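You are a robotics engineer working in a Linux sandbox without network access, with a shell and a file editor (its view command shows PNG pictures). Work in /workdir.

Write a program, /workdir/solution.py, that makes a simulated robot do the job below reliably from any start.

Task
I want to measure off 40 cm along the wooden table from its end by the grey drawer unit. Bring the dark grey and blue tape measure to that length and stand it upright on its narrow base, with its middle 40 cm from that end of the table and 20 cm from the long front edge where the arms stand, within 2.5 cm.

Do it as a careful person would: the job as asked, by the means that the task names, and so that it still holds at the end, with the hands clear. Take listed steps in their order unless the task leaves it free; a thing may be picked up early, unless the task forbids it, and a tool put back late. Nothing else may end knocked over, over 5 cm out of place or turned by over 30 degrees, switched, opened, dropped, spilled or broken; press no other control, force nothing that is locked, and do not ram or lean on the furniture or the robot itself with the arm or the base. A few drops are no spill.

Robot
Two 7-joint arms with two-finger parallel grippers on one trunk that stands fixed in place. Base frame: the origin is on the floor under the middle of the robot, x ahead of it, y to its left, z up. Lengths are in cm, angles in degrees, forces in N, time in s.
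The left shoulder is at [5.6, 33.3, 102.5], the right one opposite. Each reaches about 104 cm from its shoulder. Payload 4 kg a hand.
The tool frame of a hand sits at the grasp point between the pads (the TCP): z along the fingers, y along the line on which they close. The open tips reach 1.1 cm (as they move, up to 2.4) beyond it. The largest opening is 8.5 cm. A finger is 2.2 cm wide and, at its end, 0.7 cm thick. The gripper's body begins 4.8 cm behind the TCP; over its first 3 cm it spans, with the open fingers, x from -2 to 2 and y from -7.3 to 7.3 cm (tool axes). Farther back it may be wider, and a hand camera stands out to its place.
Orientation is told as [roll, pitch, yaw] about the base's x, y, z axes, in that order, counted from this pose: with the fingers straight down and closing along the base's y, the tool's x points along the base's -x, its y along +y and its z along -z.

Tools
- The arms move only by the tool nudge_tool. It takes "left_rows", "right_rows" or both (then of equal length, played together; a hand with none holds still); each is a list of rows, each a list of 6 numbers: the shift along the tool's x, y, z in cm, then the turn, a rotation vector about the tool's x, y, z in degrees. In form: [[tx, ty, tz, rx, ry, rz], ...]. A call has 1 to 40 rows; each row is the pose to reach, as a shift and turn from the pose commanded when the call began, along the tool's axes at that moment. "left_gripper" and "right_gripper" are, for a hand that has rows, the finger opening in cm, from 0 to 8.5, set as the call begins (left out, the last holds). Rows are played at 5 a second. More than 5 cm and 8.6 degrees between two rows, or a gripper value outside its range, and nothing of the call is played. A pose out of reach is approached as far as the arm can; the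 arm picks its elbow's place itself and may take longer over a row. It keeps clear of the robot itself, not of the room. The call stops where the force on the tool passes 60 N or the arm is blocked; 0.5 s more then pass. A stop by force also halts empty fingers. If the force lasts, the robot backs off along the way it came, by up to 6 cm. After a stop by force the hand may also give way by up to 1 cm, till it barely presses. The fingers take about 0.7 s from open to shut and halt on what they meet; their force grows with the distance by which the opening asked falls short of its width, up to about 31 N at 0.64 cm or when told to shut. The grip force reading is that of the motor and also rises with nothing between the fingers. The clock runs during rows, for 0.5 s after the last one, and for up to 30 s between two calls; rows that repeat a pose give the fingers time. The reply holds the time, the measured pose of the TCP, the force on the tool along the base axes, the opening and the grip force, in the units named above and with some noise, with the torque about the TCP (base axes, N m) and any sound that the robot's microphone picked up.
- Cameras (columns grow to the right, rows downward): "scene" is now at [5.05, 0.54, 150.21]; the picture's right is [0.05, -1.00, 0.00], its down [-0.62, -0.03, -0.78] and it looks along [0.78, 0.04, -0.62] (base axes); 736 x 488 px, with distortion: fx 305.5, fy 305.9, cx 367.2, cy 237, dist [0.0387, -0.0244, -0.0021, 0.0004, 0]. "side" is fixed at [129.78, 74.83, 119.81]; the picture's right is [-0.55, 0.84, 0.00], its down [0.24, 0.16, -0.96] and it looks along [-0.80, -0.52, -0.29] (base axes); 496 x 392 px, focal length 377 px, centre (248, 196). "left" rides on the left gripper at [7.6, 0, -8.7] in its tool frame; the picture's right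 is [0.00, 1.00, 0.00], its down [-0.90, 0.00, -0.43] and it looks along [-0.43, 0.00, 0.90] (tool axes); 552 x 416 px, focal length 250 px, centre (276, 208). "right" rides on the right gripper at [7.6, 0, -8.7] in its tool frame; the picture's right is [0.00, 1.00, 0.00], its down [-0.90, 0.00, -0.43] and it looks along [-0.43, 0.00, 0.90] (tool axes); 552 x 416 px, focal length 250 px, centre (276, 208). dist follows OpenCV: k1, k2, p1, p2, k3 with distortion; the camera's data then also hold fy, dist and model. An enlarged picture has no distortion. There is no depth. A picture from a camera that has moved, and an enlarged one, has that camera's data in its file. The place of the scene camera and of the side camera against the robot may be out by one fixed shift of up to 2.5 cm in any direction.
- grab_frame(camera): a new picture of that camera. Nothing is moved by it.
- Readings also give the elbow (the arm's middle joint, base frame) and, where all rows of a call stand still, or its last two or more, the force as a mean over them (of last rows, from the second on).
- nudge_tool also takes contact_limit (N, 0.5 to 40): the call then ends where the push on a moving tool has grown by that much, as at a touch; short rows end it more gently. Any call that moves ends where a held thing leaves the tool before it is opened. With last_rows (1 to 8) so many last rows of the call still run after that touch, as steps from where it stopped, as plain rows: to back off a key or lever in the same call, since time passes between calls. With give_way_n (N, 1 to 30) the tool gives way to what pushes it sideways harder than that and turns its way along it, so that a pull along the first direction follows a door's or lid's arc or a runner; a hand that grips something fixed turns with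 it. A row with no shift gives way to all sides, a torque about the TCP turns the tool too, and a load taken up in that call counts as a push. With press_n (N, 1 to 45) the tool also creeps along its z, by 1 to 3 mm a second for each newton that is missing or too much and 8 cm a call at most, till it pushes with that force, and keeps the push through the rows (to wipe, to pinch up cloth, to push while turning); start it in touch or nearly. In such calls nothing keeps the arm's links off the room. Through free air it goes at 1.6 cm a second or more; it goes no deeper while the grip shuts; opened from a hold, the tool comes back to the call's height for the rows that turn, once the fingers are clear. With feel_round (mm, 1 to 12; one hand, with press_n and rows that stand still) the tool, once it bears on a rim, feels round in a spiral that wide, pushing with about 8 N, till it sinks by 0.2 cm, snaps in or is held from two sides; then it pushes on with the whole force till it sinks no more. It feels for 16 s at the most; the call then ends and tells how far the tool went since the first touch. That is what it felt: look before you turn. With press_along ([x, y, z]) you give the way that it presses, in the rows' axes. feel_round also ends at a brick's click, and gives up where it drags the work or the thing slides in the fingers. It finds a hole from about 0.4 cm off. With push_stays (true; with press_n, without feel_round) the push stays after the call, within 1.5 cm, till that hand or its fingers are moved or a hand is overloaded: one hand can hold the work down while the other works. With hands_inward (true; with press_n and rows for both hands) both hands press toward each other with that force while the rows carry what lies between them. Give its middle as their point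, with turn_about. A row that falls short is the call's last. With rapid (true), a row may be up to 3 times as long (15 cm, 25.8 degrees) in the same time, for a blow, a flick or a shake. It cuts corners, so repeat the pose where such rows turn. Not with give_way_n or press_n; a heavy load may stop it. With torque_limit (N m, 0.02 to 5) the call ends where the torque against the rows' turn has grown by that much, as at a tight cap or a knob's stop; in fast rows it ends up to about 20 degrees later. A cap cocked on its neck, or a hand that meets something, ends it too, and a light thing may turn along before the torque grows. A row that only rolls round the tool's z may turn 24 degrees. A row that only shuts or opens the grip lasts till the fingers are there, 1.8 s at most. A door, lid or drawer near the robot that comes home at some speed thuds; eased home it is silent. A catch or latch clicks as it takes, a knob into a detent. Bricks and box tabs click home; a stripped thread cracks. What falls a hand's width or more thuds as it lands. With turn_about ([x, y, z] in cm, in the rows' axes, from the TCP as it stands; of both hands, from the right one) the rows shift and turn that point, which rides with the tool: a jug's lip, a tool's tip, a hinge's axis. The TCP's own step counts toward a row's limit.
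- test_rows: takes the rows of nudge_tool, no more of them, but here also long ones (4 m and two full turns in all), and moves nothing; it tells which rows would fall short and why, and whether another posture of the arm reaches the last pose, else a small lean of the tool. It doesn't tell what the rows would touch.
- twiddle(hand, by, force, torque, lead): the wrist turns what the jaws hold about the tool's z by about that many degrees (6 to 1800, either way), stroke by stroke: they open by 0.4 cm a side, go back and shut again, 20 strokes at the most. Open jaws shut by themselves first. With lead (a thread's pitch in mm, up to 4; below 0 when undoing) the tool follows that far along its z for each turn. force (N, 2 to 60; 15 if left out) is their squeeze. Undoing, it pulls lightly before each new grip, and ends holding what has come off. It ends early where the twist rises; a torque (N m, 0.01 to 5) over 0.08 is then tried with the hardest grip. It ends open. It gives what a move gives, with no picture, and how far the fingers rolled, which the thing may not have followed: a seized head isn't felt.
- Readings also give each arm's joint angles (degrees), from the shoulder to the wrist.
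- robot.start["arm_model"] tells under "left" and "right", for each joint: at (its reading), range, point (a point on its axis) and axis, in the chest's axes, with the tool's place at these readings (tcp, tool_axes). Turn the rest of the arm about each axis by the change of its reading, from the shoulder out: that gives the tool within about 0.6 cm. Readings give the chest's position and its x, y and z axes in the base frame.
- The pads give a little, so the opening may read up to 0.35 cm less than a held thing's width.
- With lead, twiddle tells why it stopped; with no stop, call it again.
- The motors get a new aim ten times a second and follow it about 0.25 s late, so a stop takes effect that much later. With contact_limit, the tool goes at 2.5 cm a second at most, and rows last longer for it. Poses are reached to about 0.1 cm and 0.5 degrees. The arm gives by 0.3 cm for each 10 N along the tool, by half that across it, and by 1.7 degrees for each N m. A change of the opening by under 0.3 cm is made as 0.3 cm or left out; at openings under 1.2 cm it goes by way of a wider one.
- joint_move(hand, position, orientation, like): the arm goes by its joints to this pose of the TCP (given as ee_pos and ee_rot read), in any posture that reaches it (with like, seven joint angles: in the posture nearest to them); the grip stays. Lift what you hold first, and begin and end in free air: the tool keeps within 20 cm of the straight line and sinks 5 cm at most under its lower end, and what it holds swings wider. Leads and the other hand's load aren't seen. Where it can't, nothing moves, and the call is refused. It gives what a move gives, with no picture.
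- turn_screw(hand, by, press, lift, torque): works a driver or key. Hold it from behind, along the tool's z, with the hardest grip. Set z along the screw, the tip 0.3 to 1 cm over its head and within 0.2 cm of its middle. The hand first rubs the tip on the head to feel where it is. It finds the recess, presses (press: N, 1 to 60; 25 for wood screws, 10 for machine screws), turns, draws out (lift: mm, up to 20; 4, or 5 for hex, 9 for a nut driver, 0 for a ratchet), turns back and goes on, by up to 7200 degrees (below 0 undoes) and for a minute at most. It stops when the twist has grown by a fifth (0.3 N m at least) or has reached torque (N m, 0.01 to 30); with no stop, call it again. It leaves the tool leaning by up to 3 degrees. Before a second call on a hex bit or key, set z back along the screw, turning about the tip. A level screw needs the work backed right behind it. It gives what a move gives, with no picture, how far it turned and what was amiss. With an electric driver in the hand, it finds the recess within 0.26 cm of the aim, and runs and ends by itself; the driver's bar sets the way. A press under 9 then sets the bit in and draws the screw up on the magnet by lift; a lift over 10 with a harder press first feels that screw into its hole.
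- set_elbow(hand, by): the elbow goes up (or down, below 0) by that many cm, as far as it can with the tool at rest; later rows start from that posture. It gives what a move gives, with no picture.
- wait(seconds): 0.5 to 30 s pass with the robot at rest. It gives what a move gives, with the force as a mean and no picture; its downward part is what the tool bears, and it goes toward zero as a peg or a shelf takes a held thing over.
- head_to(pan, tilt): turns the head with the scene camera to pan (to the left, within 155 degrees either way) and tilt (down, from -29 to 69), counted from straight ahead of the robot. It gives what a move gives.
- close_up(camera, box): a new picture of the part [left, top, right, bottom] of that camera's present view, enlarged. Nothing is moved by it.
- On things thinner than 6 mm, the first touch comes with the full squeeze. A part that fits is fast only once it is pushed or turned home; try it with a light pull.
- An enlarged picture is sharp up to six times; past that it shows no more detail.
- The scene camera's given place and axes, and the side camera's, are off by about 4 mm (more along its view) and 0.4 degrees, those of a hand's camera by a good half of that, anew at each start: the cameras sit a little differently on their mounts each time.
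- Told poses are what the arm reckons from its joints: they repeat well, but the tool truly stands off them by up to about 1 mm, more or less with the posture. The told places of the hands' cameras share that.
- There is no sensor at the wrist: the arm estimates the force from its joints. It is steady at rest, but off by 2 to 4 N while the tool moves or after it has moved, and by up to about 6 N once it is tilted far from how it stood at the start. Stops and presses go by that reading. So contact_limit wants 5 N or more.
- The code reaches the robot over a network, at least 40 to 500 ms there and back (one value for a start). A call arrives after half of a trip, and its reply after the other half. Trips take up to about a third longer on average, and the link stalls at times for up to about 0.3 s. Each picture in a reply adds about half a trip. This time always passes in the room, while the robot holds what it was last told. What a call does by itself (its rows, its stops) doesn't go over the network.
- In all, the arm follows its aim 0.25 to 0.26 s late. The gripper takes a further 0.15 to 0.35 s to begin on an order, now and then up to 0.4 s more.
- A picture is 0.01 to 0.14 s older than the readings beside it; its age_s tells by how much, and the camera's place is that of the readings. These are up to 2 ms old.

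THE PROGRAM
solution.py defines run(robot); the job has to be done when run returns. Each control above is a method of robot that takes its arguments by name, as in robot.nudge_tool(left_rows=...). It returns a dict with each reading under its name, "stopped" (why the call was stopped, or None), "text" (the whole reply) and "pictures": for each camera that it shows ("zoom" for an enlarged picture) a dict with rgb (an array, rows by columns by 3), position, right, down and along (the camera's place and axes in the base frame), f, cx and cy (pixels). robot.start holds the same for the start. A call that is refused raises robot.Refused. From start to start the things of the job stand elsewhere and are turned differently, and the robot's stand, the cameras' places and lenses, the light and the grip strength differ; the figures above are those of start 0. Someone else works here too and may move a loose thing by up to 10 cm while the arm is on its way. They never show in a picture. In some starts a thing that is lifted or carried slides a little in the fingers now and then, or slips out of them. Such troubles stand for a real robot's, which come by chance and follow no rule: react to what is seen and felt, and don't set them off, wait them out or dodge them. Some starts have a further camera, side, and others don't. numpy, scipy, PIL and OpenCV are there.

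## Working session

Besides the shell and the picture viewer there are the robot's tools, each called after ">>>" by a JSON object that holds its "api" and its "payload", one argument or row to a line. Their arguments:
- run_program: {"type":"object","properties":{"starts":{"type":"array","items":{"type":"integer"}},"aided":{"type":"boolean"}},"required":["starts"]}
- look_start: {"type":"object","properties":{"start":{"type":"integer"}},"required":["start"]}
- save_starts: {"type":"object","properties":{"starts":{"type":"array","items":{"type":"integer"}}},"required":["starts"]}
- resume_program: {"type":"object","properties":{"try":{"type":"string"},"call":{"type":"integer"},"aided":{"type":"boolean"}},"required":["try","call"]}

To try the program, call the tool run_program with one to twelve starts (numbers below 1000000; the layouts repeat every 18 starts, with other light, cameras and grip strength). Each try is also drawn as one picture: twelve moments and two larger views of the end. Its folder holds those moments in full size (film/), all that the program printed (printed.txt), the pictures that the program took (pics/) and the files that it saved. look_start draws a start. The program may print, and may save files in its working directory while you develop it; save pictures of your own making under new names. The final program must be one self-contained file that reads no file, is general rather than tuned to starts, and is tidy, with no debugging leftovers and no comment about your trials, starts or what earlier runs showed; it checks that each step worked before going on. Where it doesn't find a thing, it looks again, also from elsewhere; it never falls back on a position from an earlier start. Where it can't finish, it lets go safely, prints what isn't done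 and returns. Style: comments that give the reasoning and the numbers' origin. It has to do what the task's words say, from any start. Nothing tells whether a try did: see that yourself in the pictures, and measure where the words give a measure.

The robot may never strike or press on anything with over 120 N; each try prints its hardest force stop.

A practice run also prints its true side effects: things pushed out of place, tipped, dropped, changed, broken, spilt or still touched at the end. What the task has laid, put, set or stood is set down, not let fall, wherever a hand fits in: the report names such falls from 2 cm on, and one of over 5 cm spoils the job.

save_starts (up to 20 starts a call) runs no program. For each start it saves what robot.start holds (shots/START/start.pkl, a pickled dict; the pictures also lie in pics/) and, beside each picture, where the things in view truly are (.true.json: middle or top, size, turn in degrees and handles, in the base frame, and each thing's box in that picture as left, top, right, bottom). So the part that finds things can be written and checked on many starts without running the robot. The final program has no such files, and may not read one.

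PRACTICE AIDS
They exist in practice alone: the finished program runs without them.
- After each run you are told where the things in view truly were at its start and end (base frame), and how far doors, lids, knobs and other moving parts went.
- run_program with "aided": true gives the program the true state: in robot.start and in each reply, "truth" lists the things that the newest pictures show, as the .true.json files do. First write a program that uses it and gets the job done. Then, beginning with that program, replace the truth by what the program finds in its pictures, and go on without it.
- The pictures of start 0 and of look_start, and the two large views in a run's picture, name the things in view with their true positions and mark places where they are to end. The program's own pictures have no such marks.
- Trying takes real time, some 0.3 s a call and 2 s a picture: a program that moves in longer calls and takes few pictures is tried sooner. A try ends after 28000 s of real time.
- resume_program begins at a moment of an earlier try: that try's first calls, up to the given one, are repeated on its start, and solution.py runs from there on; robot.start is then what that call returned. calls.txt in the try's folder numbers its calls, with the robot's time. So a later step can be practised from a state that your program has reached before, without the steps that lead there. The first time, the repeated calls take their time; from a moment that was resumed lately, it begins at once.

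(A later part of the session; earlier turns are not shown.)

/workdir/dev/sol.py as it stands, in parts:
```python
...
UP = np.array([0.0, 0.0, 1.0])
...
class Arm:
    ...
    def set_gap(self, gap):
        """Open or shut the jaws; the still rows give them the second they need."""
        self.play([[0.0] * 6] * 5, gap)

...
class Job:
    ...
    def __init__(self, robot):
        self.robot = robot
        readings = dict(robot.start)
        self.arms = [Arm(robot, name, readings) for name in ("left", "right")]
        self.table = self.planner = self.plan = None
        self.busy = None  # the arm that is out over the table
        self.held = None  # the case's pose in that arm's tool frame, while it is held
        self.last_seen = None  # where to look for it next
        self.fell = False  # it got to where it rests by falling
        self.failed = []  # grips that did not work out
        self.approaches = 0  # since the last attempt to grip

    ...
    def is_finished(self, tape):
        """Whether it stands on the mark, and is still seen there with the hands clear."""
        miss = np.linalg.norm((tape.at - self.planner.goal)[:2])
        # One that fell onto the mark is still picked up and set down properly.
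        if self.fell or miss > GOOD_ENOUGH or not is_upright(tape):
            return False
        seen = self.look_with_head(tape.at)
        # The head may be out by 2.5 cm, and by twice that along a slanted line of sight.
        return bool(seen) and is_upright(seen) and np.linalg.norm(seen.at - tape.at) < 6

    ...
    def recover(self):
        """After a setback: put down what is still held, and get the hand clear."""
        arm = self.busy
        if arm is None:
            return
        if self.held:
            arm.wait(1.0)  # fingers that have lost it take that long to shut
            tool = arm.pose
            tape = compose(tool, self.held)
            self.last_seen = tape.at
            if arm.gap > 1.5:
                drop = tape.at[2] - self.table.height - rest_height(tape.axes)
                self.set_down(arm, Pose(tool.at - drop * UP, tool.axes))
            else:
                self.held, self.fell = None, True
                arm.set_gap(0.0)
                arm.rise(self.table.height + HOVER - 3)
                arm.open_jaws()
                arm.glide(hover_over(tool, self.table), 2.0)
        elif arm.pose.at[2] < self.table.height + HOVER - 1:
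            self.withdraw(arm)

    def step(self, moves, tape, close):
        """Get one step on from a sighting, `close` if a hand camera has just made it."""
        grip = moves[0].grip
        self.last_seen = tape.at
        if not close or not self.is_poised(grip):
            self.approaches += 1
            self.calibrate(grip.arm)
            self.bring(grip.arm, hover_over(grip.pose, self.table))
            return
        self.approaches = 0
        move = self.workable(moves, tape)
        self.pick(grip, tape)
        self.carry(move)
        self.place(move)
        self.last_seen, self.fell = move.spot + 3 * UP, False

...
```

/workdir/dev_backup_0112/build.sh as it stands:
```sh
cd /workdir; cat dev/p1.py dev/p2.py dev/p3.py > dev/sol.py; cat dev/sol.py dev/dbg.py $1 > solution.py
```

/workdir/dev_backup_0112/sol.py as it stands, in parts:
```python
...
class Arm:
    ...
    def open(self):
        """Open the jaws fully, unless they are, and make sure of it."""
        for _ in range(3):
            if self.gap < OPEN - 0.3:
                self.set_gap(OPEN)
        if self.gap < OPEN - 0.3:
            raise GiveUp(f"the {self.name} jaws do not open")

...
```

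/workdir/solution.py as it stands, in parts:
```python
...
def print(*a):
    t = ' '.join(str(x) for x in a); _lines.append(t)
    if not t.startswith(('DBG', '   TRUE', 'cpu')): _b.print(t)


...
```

View /workdir/runs/013_start45/film.png

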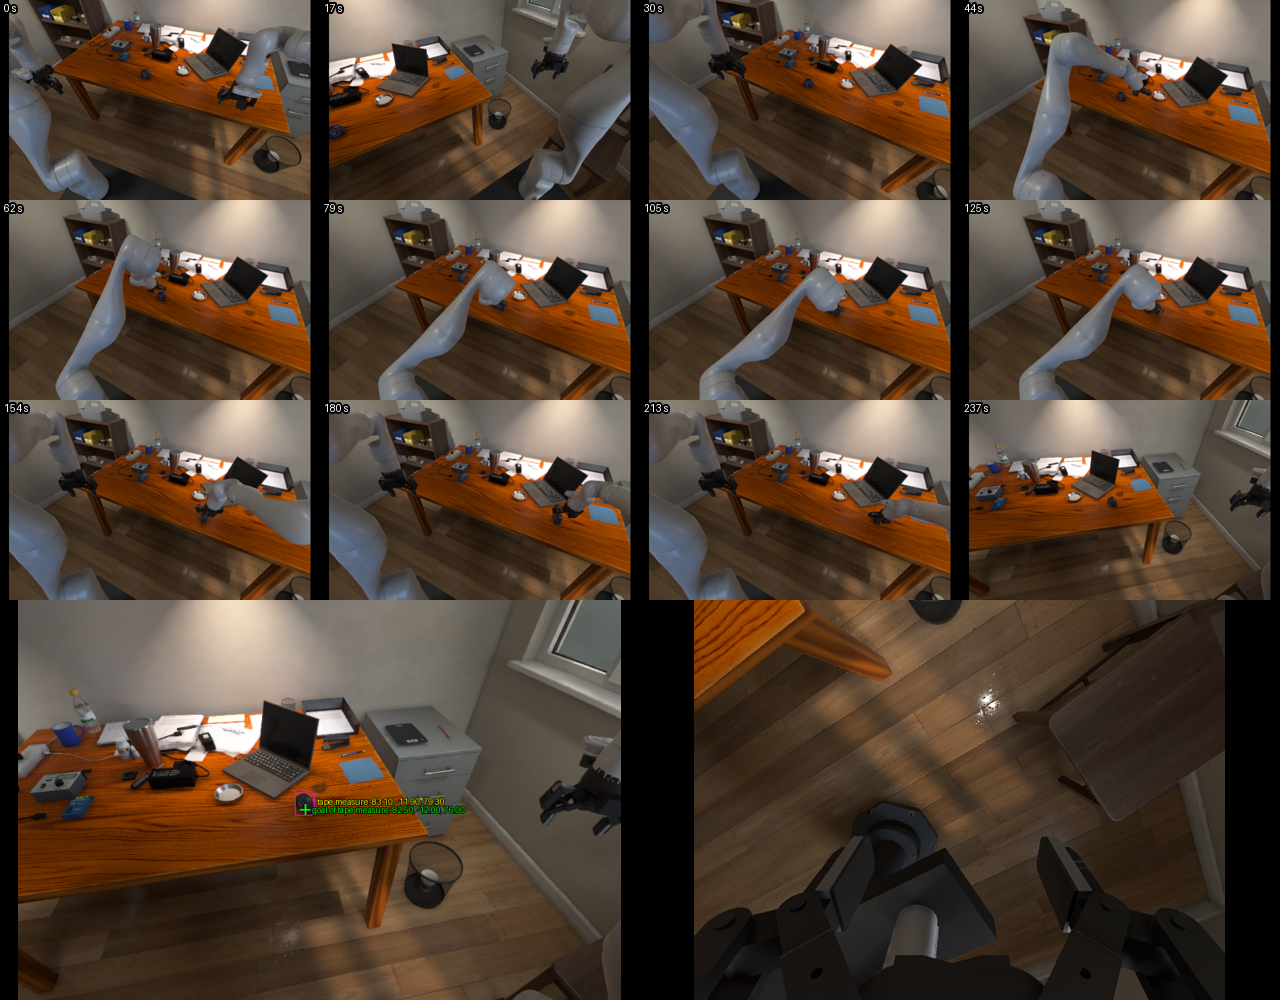

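```bash
cd /workdir && python3 - <<'EOF'
def sub(path, old, new):
    s = open(path).read()
    assert s.count(old) == 1, (path, old, s.count(old))
    open(path, 'w').write(s.replace(old, new))
p3='dev/p3.py'
sub(p3,"        self.fell = False  # it got to where it rests by falling\n","        self.slipped = False  # it came to where it rests by mishap\n")
sub(p3,"""        # One that fell onto the mark is still picked up and set down properly.
        if self.fell or""","""        # One that slipped onto the mark is still picked up and set down properly.
        if self.slipped or""")
sub(p3,"""            self.last_seen = tape.at
            if arm.gap > 1.5:
""","""            self.last_seen, self.slipped = tape.at, True
            if arm.gap > 1.5:
""")
sub(p3,"""                self.held, self.fell = None, True
                arm.set_gap(0.0)
""","""                # It lies somewhere underneath, so the fingers leave shut and straight up.
                self.held = None
                arm.set_gap(0.0)
""")
sub(p3,"self.last_seen, self.fell = move.spot + 3 * UP, False","self.last_seen, self.slipped = move.spot + 3 * UP, False")
EOF
sh dev/build.sh && grep -v DBG dev/sol.py > dev/final.py && cp dev/final.py solution.py && python3 -c "import solution" && awk 'length>100' solution.py; grep -n "fell" solution.py; md5sum solution.py; sed -n 868,1232p solution.py
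```

```text
8:was moved, it slipped, it fell over) is planned for anew.
7c763cda0cfd7bcb600178c390a9e36a  solution.py
        self.table = self.planner = self.plan = None
        self.busy = None  # the arm that is out over the table
        self.held = None  # the case's pose in that arm's tool frame, while it is held
        self.last_seen = None  # where to look for it next
        self.slipped = False  # it came to where it rests by mishap
        self.failed = []  # grips that did not work out
        self.approaches = 0  # since the last attempt to grip

    # ---- getting about

    def clear_view(self):
        """Park the arm that is out."""
        if self.busy:
            self.busy.rise(self.table.height + HOVER)
            self.busy.park()
            self.busy = None

    def bring(self, arm, pose):
        """Bring one arm to a pose high over the table, with the other out of its way."""
        if self.busy is not arm:
            self.clear_view()
        self.busy = arm
        arm.rise(self.table.height + HOVER)
        arm.travel(pose)

    def bring_camera(self, arm, spot):
        """Hold the hand camera over a spot, looking about straight down."""
        # The camera looks 25 degrees more steeply down than the fingers point.
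        tilts = np.array([25, 35, 45, 55])
        axes = hand_axes(bearing(spot - arm.model.shoulder), tilts)
        poses = Pose(spot - axes @ CAMERA, axes)
        best = np.argmin(arm.model.strain(poses) + tilts / 20)
        self.bring(arm, Pose(poses.at[best], poses.axes[best]))

    def nearest_arm(self, spot):
        return min(self.arms, key=lambda arm: np.linalg.norm(arm.model.shoulder - spot))

    def head_view(self, pan, tilt):
        self.robot.head_to(pan=float(pan), tilt=float(tilt))
        return View(self.robot.grab_frame(camera="scene")["pictures"]["scene"])

    def survey(self, tilt=45):
        """Two overlapping head views, which take in the table from end to end."""
        self.clear_view()
        return [self.head_view(pan, tilt) for pan in (-30, 30)]

    # ---- measuring

    def find_table(self):
        for arm in self.arms:
            arm.park()
        for tilt in (45, 35, 55):
            views = self.survey(tilt)
            self.plan = Plan(views, DESK_HEIGHT)
            self.table = self.plan.rough_table()
            if self.table:
                return views
        raise GiveUp("the table was not found")

    def calibrate(self, arm):
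        """Find a hand camera's offset once, with the open fingers over bare wood."""
        if arm.camera_offset is not None:
            return
        arm.open_jaws()
        line, _ = self.table.measure(arm.model.shoulder)
        shifts = np.arange(-24, 25, 8)
        spots = self.table.point(line + shifts, LANE, HOVER)
        # From this height the fingertips hide wood up to 13 cm to either side.
        bare = cv2.blur(self.plan.wood.astype(np.float32), self.plan.window(26))
        shares = self.plan.lookup(bare, spots) - np.abs(shifts) / 2000
        for spot in spots[np.argsort(-shares)[:3]]:
            # At this tilt the camera is plumb over the fingertips.
            self.bring(arm, Pose(spot, hand_axes(bearing(spot - arm.model.shoulder), 38)))
            arm.camera_offset = camera_offset(arm.picture(), arm.pose)
            if arm.camera_offset is not None:
                return
        arm.camera_offset = np.zeros(3)  # the told place still serves, with less to spare

    def measure_table(self):
        """Fix the corner, the edges' direction and the height with a hand camera."""
        rough = self.table
        arm = self.nearest_arm(rough.corner)
        self.calibrate(arm)
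        # Far enough inside both edges to be over the top in spite of the rough fit, and
        # 20 cm apart, which gives the height to about 2 mm.
        for stations in (((12, 8, 36), (32, 12, 36)), ((16, 14, 42), (36, 8, 42))):
            views = []
            for station in stations:
                self.bring_camera(arm, rough.point(*station))
                views.append(arm.view(arm.picture()))
            table = fit_corner(views, rough)
            if table:
                self.table = table
                return
        raise GiveUp("the table's corner could not be measured")

    def search(self, views=None):
        """The tape measure's rough pose, from the head or else from the hands."""
        tape = (self.search_with_head(views or self.survey(45))
                or self.search_with_hands() or self.search_with_head(self.survey(55)))
        if not tape:
            raise GiveUp("the tape measure is nowhere to be seen on the table")
        return tape

    def candidates(self, views, count):
        level = self.table.height + 2.5  # between its middle when lying and when standing
        return Plan(views, level).tape_like_spots(self.table, count)

    def search_with_head(self, views):
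        self.plan = Plan(views, self.table.height)
        for spot in self.candidates(views, 6):
            tape = self.look_with_head(spot)
            if tape:
                return tape
        return None

    def search_with_hands(self):
        """Look down on the table stretch by stretch, as far as the arms reach."""
        for along in range(20, 141, 30):
            station = self.table.point(along, LANE, 38)
            arm = self.nearest_arm(station)
            try:
                self.bring_camera(arm, station)
            except Setback:
                continue
            for spot in self.candidates([arm.view(arm.picture())], 2):
                tape = self.look(arm, spot, 9)
                if tape:
                    return tape
        return None

    def look_with_head(self, spot):
        """The tape measure's rough pose from the head, if it rests near a spot."""
        self.clear_view()
        sight = unit(spot - self.robot.start["pictures"]["scene"]["position"])
        view = self.head_view(bearing(sight), np.degrees(np.arcsin(-sight[2])))
        picture = close_up(self.robot, "scene", view, spot, 10)
        return TapeFit(View(picture, scale=HEAD_SCALE), self.table).at_rest(spot)

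    def look(self, arm, spot, radius):
        """The tape measure's pose from a hand camera, if it rests near a spot."""
        tape = TapeFit(arm.close_view(spot, radius), self.table).at_rest(spot)
        # Cut off by the picture's border, its round case could be read as rolled over.
        if tape and np.linalg.norm(tape.at - spot) > radius - 5:
            tape = TapeFit(arm.close_view(tape.at, 7), self.table).at_rest(tape.at)
        return tape

    def look_in_hand(self, arm):
        """Where the case now sits between the jaws (tool frame); None if it isn't there."""
        tool = arm.pose
        tape = compose(tool, self.held)
        fit = TapeFit(arm.close_view(tape.at - UP, 6.5), self.table)
        across, in_plane = tool.axes[:, 1], tool.axes.T[::2]
        # The pads only let it slide in their own plane, and its weight takes it down.
        starts = [Pose(tape.at - sag * UP, tape.axes) for sag in (0, 1.2, 2.4)]
        slid = max((fit.settle(start, in_plane) for start in starts), key=fit.score)
        starts = [Pose(slid.at, turn(across, angle) @ slid.axes) for angle in (0, -20, 20)]
        swung = max((fit.settle(start, in_plane, across) for start in starts), key=fit.score)
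        # Its round outline tells little of a swing, so that has to fit clearly better.
        best = swung if fit.quality(swung) > fit.quality(slid) + 0.1 else slid
        if fit.quality(best) < LIKELY:
            return None
        # One camera judges distance poorly, but the case can't have sunk into the table.
        sunk = max(0.0, self.table.height + rest_height(best.axes) - best.at[2])
        return relative(Pose(best.at + sunk * UP, best.axes), tool)

    def is_finished(self, tape):
        """Whether it stands on the mark, and is still seen there with the hands clear."""
        miss = np.linalg.norm((tape.at - self.planner.goal)[:2])
        # One that slipped onto the mark is still picked up and set down properly.
        if self.slipped or miss > GOOD_ENOUGH or not is_upright(tape):
            return False
        seen = self.look_with_head(tape.at)
        # The head may be out by 2.5 cm, and by twice that along a slanted line of sight.
        return bool(seen) and is_upright(seen) and np.linalg.norm(seen.at - tape.at) < 6

    # ---- handling

    def choose(self, tape):
        """The moves, best first, that go with the best grip for the case resting so."""
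        room = self.plan.room(self.table, tape.at)
        self.planner = Planner(self.arms, self.table, lambda points: self.plan.lookup(room, points))
        grips = [grip._replace(cost=grip.cost + self.bias(grip))
                 for grip in self.planner.grips(tape)]
        moves = self.planner.moves(tape, grips, self.planner.relay_spots())
        if not moves:
            raise GiveUp("the tape measure is out of both arms' reach")
        return [move for move in moves if move.grip is moves[0].grip]

    def bias(self, grip):
        """A cost that makes a failed grip give way, and keeps plans from flipping to and fro."""
        failures = sum(grip.arm is bad.arm and alike(grip.pose, bad.pose, 3, 6)
                       for bad in self.failed)
        return 3.0 * failures - max(self.approaches, 1) * self.is_poised(grip)

    def is_poised(self, grip):
        """Whether the arm already hovers about where this grip is begun from."""
        hover = hover_over(grip.pose, self.table)
        return grip.arm is self.busy and alike(grip.arm.pose, hover, 5, 9)

    def resting_pose(self, move, held):
        """The tool's pose at the end of a move, levelling out any swing of the case."""
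        tilt = move.grip.tilt
        if move.ends_upright:
            tilt = np.clip(upright_tilt(held), TILTS[0] - 5, TILTS[-1] + 5)
        return self.planner.setting_down(held, move.spot, move.heading, tilt)

    def workable(self, moves, tape):
        """The first of these moves that the arm can follow all the way from where it is."""
        grip = moves[0].grip
        held = relative(tape, grip.pose)
        for move in moves[:12]:
            end = self.resting_pose(move, held)
            carried = [holding(stop, held) for stop in self.planner.route(tape, compose(end, held))]
            path = [backed_off(grip.pose, STAND_OFF), grip.pose, *carried,
                    end, backed_off(end, STAND_OFF)]
            if move.cost < moves[0].cost + ONE_MOVE and grip.arm.can_follow(path):
                return move
        raise Setback(f"the {grip.arm.name} arm can't follow that move through")

    def pick(self, grip, tape):
        """Close in with a look at each stage, as someone may move it meanwhile, and grip."""
        arm = grip.arm
        arm.open_jaws()
        arm.reach(backed_off(grip.pose, STAND_OFF), 2.0)
        seen = self.look(arm, tape.at, 7)
        if not seen or not alike(seen, tape, 1.2, 12):
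            raise Setback("the tape measure is no longer where it was seen")
        pose = compose(seen, relative(grip.pose, tape))
        arm.reach(backed_off(pose, STAND_OFF - 0.5), 1.0)
        arm.reach(pose, 0.5, contact_limit=9)
        # From this close the fingers hide part of it and the discs mirror the room,
        # so this look only has to bear out the last one.
        fit = TapeFit(arm.close_view(seen.at, 7), self.table)
        last = fit.settle(seen, LEVEL, UP)
        if fit.quality(last) < LIKELY or not alike(last, seen, 1.2, 15):
            raise Setback("the tape measure is not between the fingers")
        # Shutting, the jaws centre the case and square it with themselves.
        self.held = Pose(relative(last, arm.pose).at * (1, 0, 1), relative(seen, pose).axes)
        arm.set_gap(0.0)
        self.check_gap(grip)

    def check_gap(self, grip):
        if abs(grip.arm.gap - TAPE_SIZE[grip.axis]) > 0.7:  # twice what the pads give
            raise Setback(f"no good hold, with the jaws {grip.arm.gap:.1f} cm apart")

    def carry(self, move):
        """Lift and carry in legs, checking the hold after each."""
        arm, first_hold = move.grip.arm, self.held
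        end = compose(self.resting_pose(move, self.held), self.held)
        for leg, stop in enumerate(self.planner.route(compose(arm.pose, self.held), end)):
            arm.reach(holding(stop, self.held), 2.0)
            self.check_gap(move.grip)
            if leg == 0:
                continue
            # A slide along flat faces leaves the gap as it is; only the camera shows it.
            seen = self.look_in_hand(arm)
            if seen and not alike(seen, self.held, 0.5, 6):  # more than the fit's own scatter
                self.held = seen
            if not alike(self.held, first_hold, 1.6, 30):  # the pads are nearly off its middle
                raise Setback("the tape measure has slid in the fingers")

    def place(self, move):
        arm = move.grip.arm
        end = self.resting_pose(move, self.held)
        if angle_between(arm.pose.axes, end.axes) > 2:
            arm.reach(Pose(end.at + LIFT * UP, end.axes), 1.0, contact_limit=9)
        self.set_down(arm, end)

    def set_down(self, arm, end):
        """Lower the case till the table bears it, then open and draw back."""
        # The force reading drifts by up to 4 N in motion, hence no lower limits. The last
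        # stretch is crept, so that the stop's 0.25 s delay adds only a millimetre.
        if arm.pose.at[2] > end.at[2] + 1.0:
            arm.glide(Pose(end.at + 0.8 * UP, end.axes), 0.3, contact_limit=7)
        if not arm.glide(Pose(end.at - 1.0 * UP, end.axes), 0.08, contact_limit=6):
            arm.glide(Pose(end.at - 3.0 * UP, end.axes), 0.08, contact_limit=6)
        arm.open_jaws()
        self.held = None
        self.withdraw(arm)

    def withdraw(self, arm):
        """Back off along the fingers, so that they pass the case, and then up."""
        work = arm.pose
        arm.glide(backed_off(work, STAND_OFF), 1.0)
        arm.glide(hover_over(work, self.table), 2.0)

    def recover(self):
        """After a setback: put down what is still held, and get the hand clear."""
        arm = self.busy
        if arm is None:
            return
        if self.held:
            arm.wait(1.0)  # fingers that have lost it take that long to shut
            tool = arm.pose
            tape = compose(tool, self.held)
            self.last_seen, self.slipped = tape.at, True
            if arm.gap > 1.5:
                drop = tape.at[2] - self.table.height - rest_height(tape.axes)
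                self.set_down(arm, Pose(tool.at - drop * UP, tool.axes))
            else:
                # It lies somewhere underneath, so the fingers leave shut and straight up.
                self.held = None
                arm.set_gap(0.0)
                arm.rise(self.table.height + HOVER - 3)
                arm.open_jaws()
                arm.glide(hover_over(tool, self.table), 2.0)
        elif arm.pose.at[2] < self.table.height + HOVER - 1:
            self.withdraw(arm)

    def step(self, moves, tape, close):
        """Get one step on from a sighting, `close` if a hand camera has just made it."""
        grip = moves[0].grip
        self.last_seen = tape.at
        if not close or not self.is_poised(grip):
            self.approaches += 1
            self.calibrate(grip.arm)
            self.bring(grip.arm, hover_over(grip.pose, self.table))
            return
        self.approaches = 0
        move = self.workable(moves, tape)
        self.pick(grip, tape)
        self.carry(move)
        self.place(move)
        self.last_seen, self.slipped = move.spot + 3 * UP, False

    def bring_to_mark(self, tape):
        """Act and look by turns, from a rough sighting on; gives the final pose."""
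        close = False
        for _ in range(self.MOST_STEPS):
            moves = self.choose(tape)
            try:
                self.step(moves, tape, close)
            except Setback as setback:
                print(f"Looking again: {setback}.")
                self.failed.append(moves[0].grip)
                self.recover()
            tape = self.busy and self.look(self.busy, self.last_seen, 10)
            if tape and self.is_finished(tape):
                return tape
            close = bool(tape and self.busy)
            if not close:
                tape = self.search()
        raise GiveUp("too many attempts have failed")

    def work(self):
        views = self.find_table()
        self.measure_table()
        tape = self.bring_to_mark(self.search(views))
        along, depth = self.table.measure(tape.at)
        print(f"Done: the tape measure stands {along:.1f} cm from the drawer end "
              f"and {depth:.1f} cm from the front edge.")


def run(robot):
    troubles = (GiveUp, Setback, robot.Refused)
    job = Job(robot)
    try:
        job.work()
    except troubles as trouble:
        print(f"Not done: the tape measure is not known to stand on the mark; {trouble}.")
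        with suppress(*troubles):
            job.recover()
            job.clear_view()
```

>>> {"api": "run_program", "payload": {
  "starts": [200,201,202,203,204,205,206,207,208,209,210,211],
  "aided": false
}}

```text
start 200: the program ran to its end; ended at 104 s after 58 calls; force stops 0; side effects: none; picture: runs/014_start200/film.png
truly, at the start (base frame, cm): tape measure middle [68.3, 22.5, 79.3], turned -90.0 degrees; table front top [76.5, 23.0, 76.0], turned -90.0 degrees
truly, at the end (base frame, cm): tape measure middle [83.2, -22.1, 79.3], turned -116.0 degrees; table front top [76.5, 23.0, 76.0], turned -90.0 degrees
truly, parts that move: laptop lid turns from 0 (shut) to 125 (open) degrees: 108.1 at the start, 108.1 to 108.1 on the way, 108.1 at the end; laptop power button slides from 0 (shut) to 2 (open) mm: -0 at the start, -0 to -0 on the way, -0 at the end; blower rotor turns from 0 (shut) to 360 (open) degrees: -0 at the start, -0 to -0 on the way, -0 at the end
Looking again: the tape measure has slid in the fingers.
Done: the tape measure stands 40.1 cm from the drawer end and 19.9 cm from the front edge.

start 201: the program ran to its end; ended at 93 s after 46 calls; force stops 0; side effects: none; picture: runs/014_start201/film.png
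truly, at the start (base frame, cm): tape measure middle [74.1, 45.8, 79.3], turned -90.0 degrees; table front top [81.5, 33.0, 76.0], turned -90.0 degrees
truly, at the end (base frame, cm): tape measure middle [88.2, -12.0, 79.3], turned -106.0 degrees; table front top [81.5, 33.0, 76.0], turned -90.0 degrees
truly, parts that move: laptop power button slides from 0 (shut) to 2 (open) mm: -0 at the start, -0 to -0 on the way, -0 at the end; blower rotor turns from 0 (shut) to 360 (open) degrees: -0 at the start, -0 to -0 on the way, -0 at the end; laptop lid turns from 0 (shut) to 125 (open) degrees: 108.1 at the start, 108.1 to 108.1 on the way, 108.1 at the end
Done: the tape measure stands 40.1 cm from the drawer end and 19.9 cm from the front edge.

start 202: the program ran to its end; ended at 101 s after 44 calls; force stops 0; side effects: none; picture: runs/014_start202/film.png
truly, at the start (base frame, cm): tape measure middle [73.4, 21.2, 79.3], turned -90.0 degrees; table front top [76.5, 33.0, 76.0], turned -90.0 degrees
truly, at the end (base frame, cm): tape measure middle [83.2, -12.1, 79.3], turned -105.0 degrees; table front top [76.5, 33.0, 76.0], turned -90.0 degrees
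truly, parts that move: laptop power button slides from 0 (shut) to 2 (open) mm: -0 at the start, -0 to -0 on the way, -0 at the end; blower rotor turns from 0 (shut) to 360 (open) degrees: -0 at the start, -0 to -0 on the way, -0 at the end; fan tester switch turns from -9 (shut) to 9 (open) degrees: -9 at the start, -9 to -9 on the way, -9 at the end; laptop lid turns from 0 (shut) to 125 (open) degrees: 108.1 at the start, 108.1 to 108.1 on the way, 108.1 at the end
Done: the tape measure stands 40.0 cm from the drawer end and 20.1 cm from the front edge.

start 203: the program ran to its end; ended at 79 s after 44 calls; force stops 0; side effects: none; picture: runs/014_start203/film.png
truly, at the start (base frame, cm): tape measure middle [75.7, 43.8, 79.3], turned -90.0 degrees; table front top [81.5, 33.0, 76.0], turned -90.0 degrees
truly, at the end (base frame, cm): tape measure middle [87.6, -12.1, 79.3], turned -105.0 degrees; table front top [81.5, 33.0, 76.0], turned -90.0 degrees
truly, parts that move: laptop power button slides from 0 (shut) to 2 (open) mm: -0 at the start, -0 to -0 on the way, -0 at the end; blower rotor turns from 0 (shut) to 360 (open) degrees: -0 at the start, -0 to -0 on the way, -0 at the end; laptop lid turns from 0 (shut) to 125 (open) degrees: 108.1 at the start, 108.1 to 108.1 on the way, 108.1 at the end
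Done: the tape measure stands 40.0 cm from the drawer end and 20.3 cm from the front edge.

start 204: the program ran to its end; ended at 78 s after 38 calls; force stops 0; side effects: none; picture: runs/014_start204/film.png
truly, at the start (base frame, cm): tape measure middle [66.0, 1.8, 79.3], turned -90.0 degrees; table front top [76.5, 28.0, 76.0], turned -90.0 degrees
truly, at the end (base frame, cm): tape measure middle [83.1, -17.0, 79.3], turned -120.0 degrees; table front top [76.5, 28.0, 76.0], turned -90.0 degrees
truly, parts that move: laptop power button slides from 0 (shut) to 2 (open) mm: -0 at the start, -0 to -0 on the way, -0 at the end; laptop lid turns from 0 (shut) to 125 (open) degrees: 108.1 at the start, 108.1 to 108.1 on the way, 108.1 at the end
Done: the tape measure stands 39.8 cm from the drawer end and 20.0 cm from the front edge.

start 205: the program ran to its end; ended at 93 s after 44 calls; force stops 0; side effects: none; picture: runs/014_start205/film.png
truly, at the start (base frame, cm): tape measure middle [64.4, 32.1, 79.3], turned -90.0 degrees; table front top [76.5, 23.0, 76.0], turned -90.0 degrees
truly, at the end (base frame, cm): tape measure middle [83.2, -22.0, 79.3], turned -121.0 degrees; table front top [76.5, 23.0, 76.0], turned -90.0 degrees
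truly, parts that move: laptop power button slides from 0 (shut) to 2 (open) mm: -0 at the start, -0 to -0 on the way, -0 at the end; blower rotor turns from 0 (shut) to 360 (open) degrees: -0 at the start, -0 to -0 on the way, -0 at the end; laptop lid turns from 0 (shut) to 125 (open) degrees: 108.1 at the start, 108.1 to 108.1 on the way, 108.1 at the end
Done: the tape measure stands 40.1 cm from the drawer end and 19.9 cm from the front edge.

start 206: the program ran to its end; ended at 137 s after 77 calls; force stops 0; side effects: none; picture: runs/014_start206/film.png
truly, at the start (base frame, cm): tape measure middle [77.8, 30.5, 79.3], turned -90.0 degrees; table front top [81.5, 28.0, 76.0], turned -90.0 degrees
truly, at the end (base frame, cm): tape measure middle [88.1, -16.9, 79.3], turned -143.0 degrees; table front top [81.5, 28.0, 76.0], turned -90.0 degrees
truly, parts that move: laptop power button slides from 0 (shut) to 2 (open) mm: -0 at the start, -0 to -0 on the way, -0 at the end; fan tester switch turns from -9 (shut) to 9 (open) degrees: -9 at the start, -9 to -9 on the way, -9 at the end; current dial turns from 0 (shut) to 240 (open) degrees: -0 at the start, -0 to -0 on the way, -0 at the end; quiet fan rotor turns from 0 (shut) to 360 (open) degrees: 0 at the start, 0 to 0 on the way, 0 at the end; blower rotor turns from 0 (shut) to 360 (open) degrees: -0 at the start, -0 to -0 on the way, -0 at the end; laptop lid turns from 0 (shut) to 125 (open) degrees: 108.1 at the start, 108.1 to 108.1 on the way, 108.1 at the end
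Looking again: the tape measure has slid in the fingers.
Looking again: the tape measure has slid in the fingers.
Done: the tape measure stands 40.2 cm from the drawer end and 19.9 cm from the front edge.

start 207: the program ran to its end; ended at 97 s after 44 calls; force stops 0; side effects: none; picture: runs/014_start207/film.png
truly, at the start (base frame, cm): tape measure middle [80.4, 41.5, 79.3], turned -90.0 degrees; table front top [76.5, 33.0, 76.0], turned -90.0 degrees
truly, at the end (base frame, cm): tape measure middle [83.0, -11.8, 79.3], turned -105.0 degrees; table front top [76.5, 33.0, 76.0], turned -90.0 degrees
truly, parts that move: laptop power button slides from 0 (shut) to 2 (open) mm: -0 at the start, -0 to -0 on the way, -0 at the end; blower rotor turns from 0 (shut) to 360 (open) degrees: -0 at the start, -0 to -0 on the way, -0 at the end; current dial turns from 0 (shut) to 240 (open) degrees: -0 at the start, -0 to -0 on the way, -0 at the end; laptop lid turns from 0 (shut) to 125 (open) degrees: 108.1 at the start, 108.1 to 108.1 on the way, 108.1 at the end
Done: the tape measure stands 40.1 cm from the drawer end and 20.1 cm from the front edge.

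start 208: the program ran to its end; ended at 110 s after 62 calls; force stops 0; side effects: none; picture: runs/014_start208/film.png
truly, at the start (base frame, cm): tape measure middle [71.4, 33.1, 79.3], turned -90.0 degrees; table front top [76.5, 33.0, 76.0], turned -90.0 degrees
truly, at the end (base frame, cm): tape measure middle [83.3, -12.2, 79.3], turned -103.0 degrees; table front top [76.5, 33.0, 76.0], turned -90.0 degrees
truly, parts that move: laptop power button slides from 0 (shut) to 2 (open) mm: -0 at the start, -0 to -0 on the way, -0 at the end; blower rotor turns from 0 (shut) to 360 (open) degrees: -0 at the start, -0 to -0 on the way, -0 at the end; laptop lid turns from 0 (shut) to 125 (open) degrees: 108.1 at the start, 108.1 to 108.1 on the way, 108.1 at the end
Looking again: the tape measure has slid in the fingers.
Done: the tape measure stands 40.1 cm from the drawer end and 20.1 cm from the front edge.

start 209: the program ran to its end; ended at 74 s after 42 calls; force stops 0; side effects: none; picture: runs/014_start209/film.png
truly, at the start (base frame, cm): tape measure middle [70.3, 7.6, 79.3], turned -90.0 degrees; table front top [76.5, 23.0, 76.0], turned -90.0 degrees
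truly, at the end (base frame, cm): tape measure middle [83.1, -22.2, 79.3], turned -121.0 degrees; table front top [76.5, 23.0, 76.0], turned -90.0 degrees
truly, parts that move: laptop power button slides from 0 (shut) to 2 (open) mm: -0 at the start, -0 to -0 on the way, -0 at the end; laptop lid turns from 0 (shut) to 125 (open) degrees: 108.1 at the start, 108.1 to 108.1 on the way, 108.1 at the end
Done: the tape measure stands 40.0 cm from the drawer end and 20.1 cm from the front edge.

start 210: the program ran to its end; ended at 80 s after 44 calls; force stops 0; side effects: none; picture: runs/014_start210/film.png
truly, at the start (base frame, cm): tape measure middle [70.3, 20.4, 79.3], turned -90.0 degrees; table front top [76.5, 33.0, 76.0], turned -90.0 degrees
truly, at the end (base frame, cm): tape measure middle [83.1, -12.2, 79.3], turned -45.0 degrees; table front top [76.5, 33.0, 76.0], turned -90.0 degrees
truly, parts that move: laptop power button slides from 0 (shut) to 2 (open) mm: -0 at the start, -0 to -0 on the way, -0 at the end; blower rotor turns from 0 (shut) to 360 (open) degrees: -0 at the start, -0 to -0 on the way, -0 at the end; fan tester switch turns from -9 (shut) to 9 (open) degrees: -9 at the start, -9 to -9 on the way, -9 at the end; laptop lid turns from 0 (shut) to 125 (open) degrees: 108.1 at the start, 108.1 to 108.1 on the way, 108.1 at the end
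Done: the tape measure stands 39.9 cm from the drawer end and 20.1 cm from the front edge.

start 211: the program ran to its end; ended at 85 s after 38 calls; force stops 0; side effects: none; picture: runs/014_start211/film.png
truly, at the start (base frame, cm): tape measure middle [69.8, -3.1, 79.3], turned -90.0 degrees; table front top [76.5, 28.0, 76.0], turned -90.0 degrees
truly, at the end (base frame, cm): tape measure middle [83.0, -17.0, 79.3], turned -120.0 degrees; table front top [76.5, 28.0, 76.0], turned -90.0 degrees
truly, parts that move: laptop power button slides from 0 (shut) to 2 (open) mm: -0 at the start, -0 to -0 on the way, -0 at the end; laptop lid turns from 0 (shut) to 125 (open) degrees: 108.1 at the start, 108.1 to 108.1 on the way, 108.1 at the end
Done: the tape measure stands 40.1 cm from the drawer end and 20.0 cm from the front edge.
```

>>> {"api": "run_program", "payload": {
  "starts": [212,213,214,215,216,217,31416,27183,141421,577215,662607,999983],
  "aided": false
}}

```text
start 212: the program ran to its end; ended at 76 s after 42 calls; force stops 0; side effects: none; picture: runs/015_start212/film.png
truly, at the start (base frame, cm): tape measure middle [74.6, 5.8, 79.3], turned -90.0 degrees; table front top [71.5, 23.0, 76.0], turned -90.0 degrees
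truly, at the end (base frame, cm): tape measure middle [78.1, -21.5, 79.3], turned -105.0 degrees; table front top [71.5, 23.0, 76.0], turned -90.0 degrees
truly, parts that move: laptop power button slides from 0 (shut) to 2 (open) mm: -0 at the start, -0 to -0 on the way, -0 at the end; laptop lid turns from 0 (shut) to 125 (open) degrees: 108.1 at the start, 108.1 to 108.1 on the way, 108.1 at the end; blower rotor turns from 0 (shut) to 360 (open) degrees: -0 at the start, -0 to -0 on the way, -0 at the end
Done: the tape measure stands 40.0 cm from the drawer end and 20.0 cm from the front edge.

start 213: the program ran to its end; ended at 82 s after 42 calls; force stops 0; side effects: none; picture: runs/015_start213/film.png
truly, at the start (base frame, cm): tape measure middle [68.7, 10.0, 79.3], turned -90.0 degrees; table front top [76.5, 28.0, 76.0], turned -90.0 degrees
truly, at the end (base frame, cm): tape measure middle [82.9, -17.2, 79.3], turned -120.0 degrees; table front top [76.5, 28.0, 76.0], turned -90.0 degrees
truly, parts that move: laptop power button slides from 0 (shut) to 2 (open) mm: -0 at the start, -0 to -0 on the way, -0 at the end; laptop lid turns from 0 (shut) to 125 (open) degrees: 108.1 at the start, 108.1 to 108.1 on the way, 108.1 at the end
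Done: the tape measure stands 40.0 cm from the drawer end and 19.9 cm from the front edge.

start 214: the program ran to its end; ended at 88 s after 47 calls; force stops 0; side effects: none; picture: runs/015_start214/film.png
truly, at the start (base frame, cm): tape measure middle [85.8, 11.2, 79.3], turned -90.0 degrees; table front top [81.5, 33.0, 76.0], turned -90.0 degrees
truly, at the end (base frame, cm): tape measure middle [88.0, -12.0, 79.3], turned -104.0 degrees; table front top [81.5, 33.0, 76.0], turned -90.0 degrees
truly, parts that move: laptop power button slides from 0 (shut) to 2 (open) mm: -0 at the start, -0 to -0 on the way, -0 at the end; blower rotor turns from 0 (shut) to 360 (open) degrees: -0 at the start, -0 to -0 on the way, -0 at the end; fan tester switch turns from -9 (shut) to 9 (open) degrees: -9 at the start, -9 to -9 on the way, -9 at the end; laptop lid turns from 0 (shut) to 125 (open) degrees: 108.1 at the start, 108.1 to 108.1 on the way, 108.1 at the end
Done: the tape measure stands 40.1 cm from the drawer end and 20.1 cm from the front edge.

start 215: the program ran to its end; ended at 125 s after 67 calls; force stops 0; side effects: none; picture: runs/015_start215/film.png
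truly, at the start (base frame, cm): tape measure middle [88.6, 32.4, 79.3], turned -90.0 degrees; table front top [81.5, 23.0, 76.0], turned -90.0 degrees
truly, at the end (base frame, cm): tape measure middle [88.4, -22.0, 79.3], turned -149.0 degrees; table front top [81.5, 23.0, 76.0], turned -90.0 degrees
truly, parts that move: laptop power button slides from 0 (shut) to 2 (open) mm: -0 at the start, -0 to -0 on the way, -0 at the end; blower rotor turns from 0 (shut) to 360 (open) degrees: -0 at the start, -0 to -0 on the way, -0 at the end; current dial turns from 0 (shut) to 240 (open) degrees: -0 at the start, -0 to -0 on the way, -0 at the end; laptop lid turns from 0 (shut) to 125 (open) degrees: 108.1 at the start, 108.1 to 108.1 on the way, 108.1 at the end
Done: the tape measure stands 40.0 cm from the drawer end and 20.1 cm from the front edge.

start 216: the program ran to its end; ended at 122 s after 59 calls; force stops 0; side effects: none; picture: runs/015_start216/film.png
truly, at the start (base frame, cm): tape measure middle [65.2, 32.0, 79.3], turned -90.0 degrees; table front top [71.5, 23.0, 76.0], turned -90.0 degrees
truly, at the end (base frame, cm): tape measure middle [78.2, -21.6, 79.3], turned -48.0 degrees; table front top [71.5, 23.0, 76.0], turned -90.0 degrees
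truly, parts that move: laptop power button slides from 0 (shut) to 2 (open) mm: -0 at the start, -0 to -0 on the way, -0 at the end; fan tester switch turns from -9 (shut) to 9 (open) degrees: -9 at the start, -9 to -9 on the way, -9 at the end; blower rotor turns from 0 (shut) to 360 (open) degrees: -0 at the start, -0 to -0 on the way, -0 at the end; laptop lid turns from 0 (shut) to 125 (open) degrees: 108.1 at the start, 108.1 to 108.1 on the way, 108.1 at the end
Looking again: the tape measure has slid in the fingers.
Done: the tape measure stands 40.2 cm from the drawer end and 19.8 cm from the front edge.

start 217: the program ran to its end; ended at 77 s after 42 calls; force stops 0; side effects: none; picture: runs/015_start217/film.png
truly, at the start (base frame, cm): tape measure middle [62.1, 12.9, 79.3], turned -90.0 degrees; table front top [71.5, 28.0, 76.0], turned -90.0 degrees
truly, at the end (base frame, cm): tape measure middle [78.1, -17.4, 79.3], turned -118.0 degrees; table front top [71.5, 28.0, 76.0], turned -90.0 degrees
truly, parts that move: laptop power button slides from 0 (shut) to 2 (open) mm: -0 at the start, -0 to -0 on the way, -0 at the end; laptop lid turns from 0 (shut) to 125 (open) degrees: 108.1 at the start, 108.1 to 108.1 on the way, 108.1 at the end
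Done: the tape measure stands 39.9 cm from the drawer end and 20.0 cm from the front edge.

start 31416: the program ran to its end; ended at 89 s after 38 calls; force stops 0; side effects: none; picture: runs/015_start31416/film.png
truly, at the start (base frame, cm): tape measure middle [66.0, 1.8, 79.3], turned -90.0 degrees; table front top [76.5, 28.0, 76.0], turned -90.0 degrees
truly, at the end (base frame, cm): tape measure middle [83.1, -16.9, 79.3], turned -120.0 degrees; table front top [76.5, 28.0, 76.0], turned -90.0 degrees
truly, parts that move: laptop power button slides from 0 (shut) to 2 (open) mm: -0 at the start, -0 to -0 on the way, -0 at the end; laptop lid turns from 0 (shut) to 125 (open) degrees: 108.1 at the start, 108.1 to 108.1 on the way, 108.1 at the end
Done: the tape measure stands 40.1 cm from the drawer end and 19.8 cm from the front edge.

start 27183: the program ran to its end; ended at 117 s after 62 calls; force stops 0; side effects: none; picture: runs/015_start27183/film.png
truly, at the start (base frame, cm): tape measure middle [74.1, 45.8, 79.3], turned -90.0 degrees; table front top [81.5, 33.0, 76.0], turned -90.0 degrees
truly, at the end (base frame, cm): tape measure middle [88.0, -12.1, 79.3], turned -105.0 degrees; table front top [81.5, 33.0, 76.0], turned -90.0 degrees
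truly, parts that move: laptop power button slides from 0 (shut) to 2 (open) mm: -0 at the start, -0 to -0 on the way, -0 at the end; blower rotor turns from 0 (shut) to 360 (open) degrees: -0 at the start, -0 to -0 on the way, -0 at the end; laptop lid turns from 0 (shut) to 125 (open) degrees: 108.1 at the start, 108.1 to 108.1 on the way, 108.1 at the end
Looking again: the tape measure has slid in the fingers.
Done: the tape measure stands 40.0 cm from the drawer end and 20.2 cm from the front edge.

start 141421: the program ran to its end; ended at 91 s after 54 calls; force stops 0; side effects: none; picture: runs/015_start141421/film.png
truly, at the start (base frame, cm): tape measure middle [69.8, -3.1, 79.3], turned -90.0 degrees; table front top [76.5, 28.0, 76.0], turned -90.0 degrees
truly, at the end (base frame, cm): tape measure middle [83.2, -17.2, 79.3], turned -134.0 degrees; table front top [76.5, 28.0, 76.0], turned -90.0 degrees
truly, parts that move: laptop power button slides from 0 (shut) to 2 (open) mm: -0 at the start, -0 to -0 on the way, -0 at the end; laptop lid turns from 0 (shut) to 125 (open) degrees: 108.1 at the start, 108.1 to 108.1 on the way, 108.1 at the end
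Looking again: the tape measure has slid in the fingers.
Done: the tape measure stands 40.1 cm from the drawer end and 20.0 cm from the front edge.

start 577215: the program ran to its end; ended at 94 s after 44 calls; force stops 0; side effects: none; picture: runs/015_start577215/film.png
truly, at the start (base frame, cm): tape measure middle [80.4, 41.5, 79.3], turned -90.0 degrees; table front top [76.5, 33.0, 76.0], turned -90.0 degrees
truly, at the end (base frame, cm): tape measure middle [83.4, -11.7, 79.3], turned -104.0 degrees; table front top [76.5, 33.0, 76.0], turned -90.0 degrees
truly, parts that move: laptop power button slides from 0 (shut) to 2 (open) mm: -0 at the start, -0 to -0 on the way, -0 at the end; blower rotor turns from 0 (shut) to 360 (open) degrees: -0 at the start, -0 to -0 on the way, -0 at the end; quiet fan rotor turns from 0 (shut) to 360 (open) degrees: 0 at the start, 0 to 0 on the way, 0 at the end; current dial turns from 0 (shut) to 240 (open) degrees: -0 at the start, -0 to -0 on the way, -0 at the end; laptop lid turns from 0 (shut) to 125 (open) degrees: 108.1 at the start, 108.1 to 108.1 on the way, 108.1 at the end
Done: the tape measure stands 40.0 cm from the drawer end and 20.2 cm from the front edge.

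start 662607: the program ran to its end; ended at 89 s after 44 calls; force stops 0; side effects: none; picture: runs/015_start662607/film.png
truly, at the start (base frame, cm): tape measure middle [80.4, 41.5, 79.3], turned -90.0 degrees; table front top [76.5, 33.0, 76.0], turned -90.0 degrees
truly, at the end (base frame, cm): tape measure middle [83.1, -11.9, 79.3], turned -104.0 degrees; table front top [76.5, 33.0, 76.0], turned -90.0 degrees
truly, parts that move: laptop power button slides from 0 (shut) to 2 (open) mm: -0 at the start, -0 to -0 on the way, -0 at the end; blower rotor turns from 0 (shut) to 360 (open) degrees: -0 at the start, -0 to -0 on the way, -0 at the end; quiet fan rotor turns from 0 (shut) to 360 (open) degrees: 0 at the start, 0 to 0 on the way, 0 at the end; current dial turns from 0 (shut) to 240 (open) degrees: -0 at the start, -0 to -0 on the way, -0 at the end; laptop lid turns from 0 (shut) to 125 (open) degrees: 108.1 at the start, 108.1 to 108.1 on the way, 108.1 at the end
Done: the tape measure stands 40.1 cm from the drawer end and 20.2 cm from the front edge.

start 999983: the program ran to its end; ended at 80 s after 42 calls; force stops 0; side effects: none; picture: runs/015_start999983/film.png
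truly, at the start (base frame, cm): tape measure middle [70.3, 7.6, 79.3], turned -90.0 degrees; table front top [76.5, 23.0, 76.0], turned -90.0 degrees
truly, at the end (base frame, cm): tape measure middle [83.0, -22.2, 79.3], turned -120.0 degrees; table front top [76.5, 23.0, 76.0], turned -90.0 degrees
truly, parts that move: laptop power button slides from 0 (shut) to 2 (open) mm: -0 at the start, -0 to -0 on the way, -0 at the end; laptop lid turns from 0 (shut) to 125 (open) degrees: 108.1 at the start, 108.1 to 108.1 on the way, 108.1 at the end
Done: the tape measure stands 40.0 cm from the drawer end and 19.8 cm from the front edge.
```

```bash
cd /workdir && python3 - <<'EOF'
import glob,cv2,numpy as np
R={200:(83.2,-22.1,76.5,23),201:(88.2,-12.0,81.5,33),202:(83.2,-12.1,76.5,33),203:(87.6,-12.1,81.5,33),204:(83.1,-17.0,76.5,28),205:(83.2,-22.0,76.5,23),206:(88.1,-16.9,81.5,28),207:(83.0,-11.8,76.5,33),208:(83.3,-12.2,76.5,33),209:(83.1,-22.2,76.5,23),210:(83.1,-12.2,76.5,33),211:(83.0,-17.0,76.5,28),
212:(78.1,-21.5,71.5,23),213:(82.9,-17.2,76.5,28),214:(88.0,-12.0,81.5,33),215:(88.4,-22.0,81.5,23),216:(78.2,-21.6,71.5,23),217:(78.1,-17.4,71.5,28),31416:(83.1,-16.9,76.5,28),27183:(88.0,-12.1,81.5,33),141421:(83.2,-17.2,76.5,28),577215:(83.4,-11.7,76.5,33),662607:(83.1,-11.9,76.5,33),999983:(83.0,-22.2,76.5,23)}
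e={k:round(float(np.hypot(x-X-6,y-Y+45)),2) for k,(x,y,X,Y) in R.items()}
print(e,max(e.values()), len({k%18 for k in R}))
ims=[]
for k in R:
    d=glob.glob(f'runs/01[45]_start{k}')[0]
    im=cv2.imread(d+'/film.png')[720:880,230:530].copy()
    cv2.putText(im,str(k),(3,155),0,0.5,(255,255,255),1)
    ims.append(im)
cv2.imwrite('/tmp/ends.png',np.vstack([np.hstack(ims[i:i+6]) for i in range(0,24,6)]))
EOF
grep -c "Looking again" runs/01[45]_start*/printed.txt | grep -v ":0"; for d in runs/01[45]_start*; do cmp $d/solution.py solution.py; done; grep -c DBG solution.py; ls
```

```text
{200: 0.71, 201: 0.7, 202: 0.71, 203: 0.14, 204: 0.6, 205: 0.7, 206: 0.61, 207: 0.54, 208: 0.82, 209: 0.63, 210: 0.63, 211: 0.5, 212: 0.78, 213: 0.45, 214: 0.5, 215: 0.9, 216: 0.81, 217: 0.72, 31416: 0.61, 27183: 0.51, 141421: 0.73, 577215: 0.95, 662607: 0.61, 999983: 0.54} 0.95 18
runs/014_start200/printed.txt:1
runs/014_start206/printed.txt:2
runs/014_start208/printed.txt:1
runs/015_start141421/printed.txt:1
runs/015_start216/printed.txt:1
runs/015_start27183/printed.txt:1
0
dev
dev_backup_0112
pics
runs
shots
solution.py
start0
```

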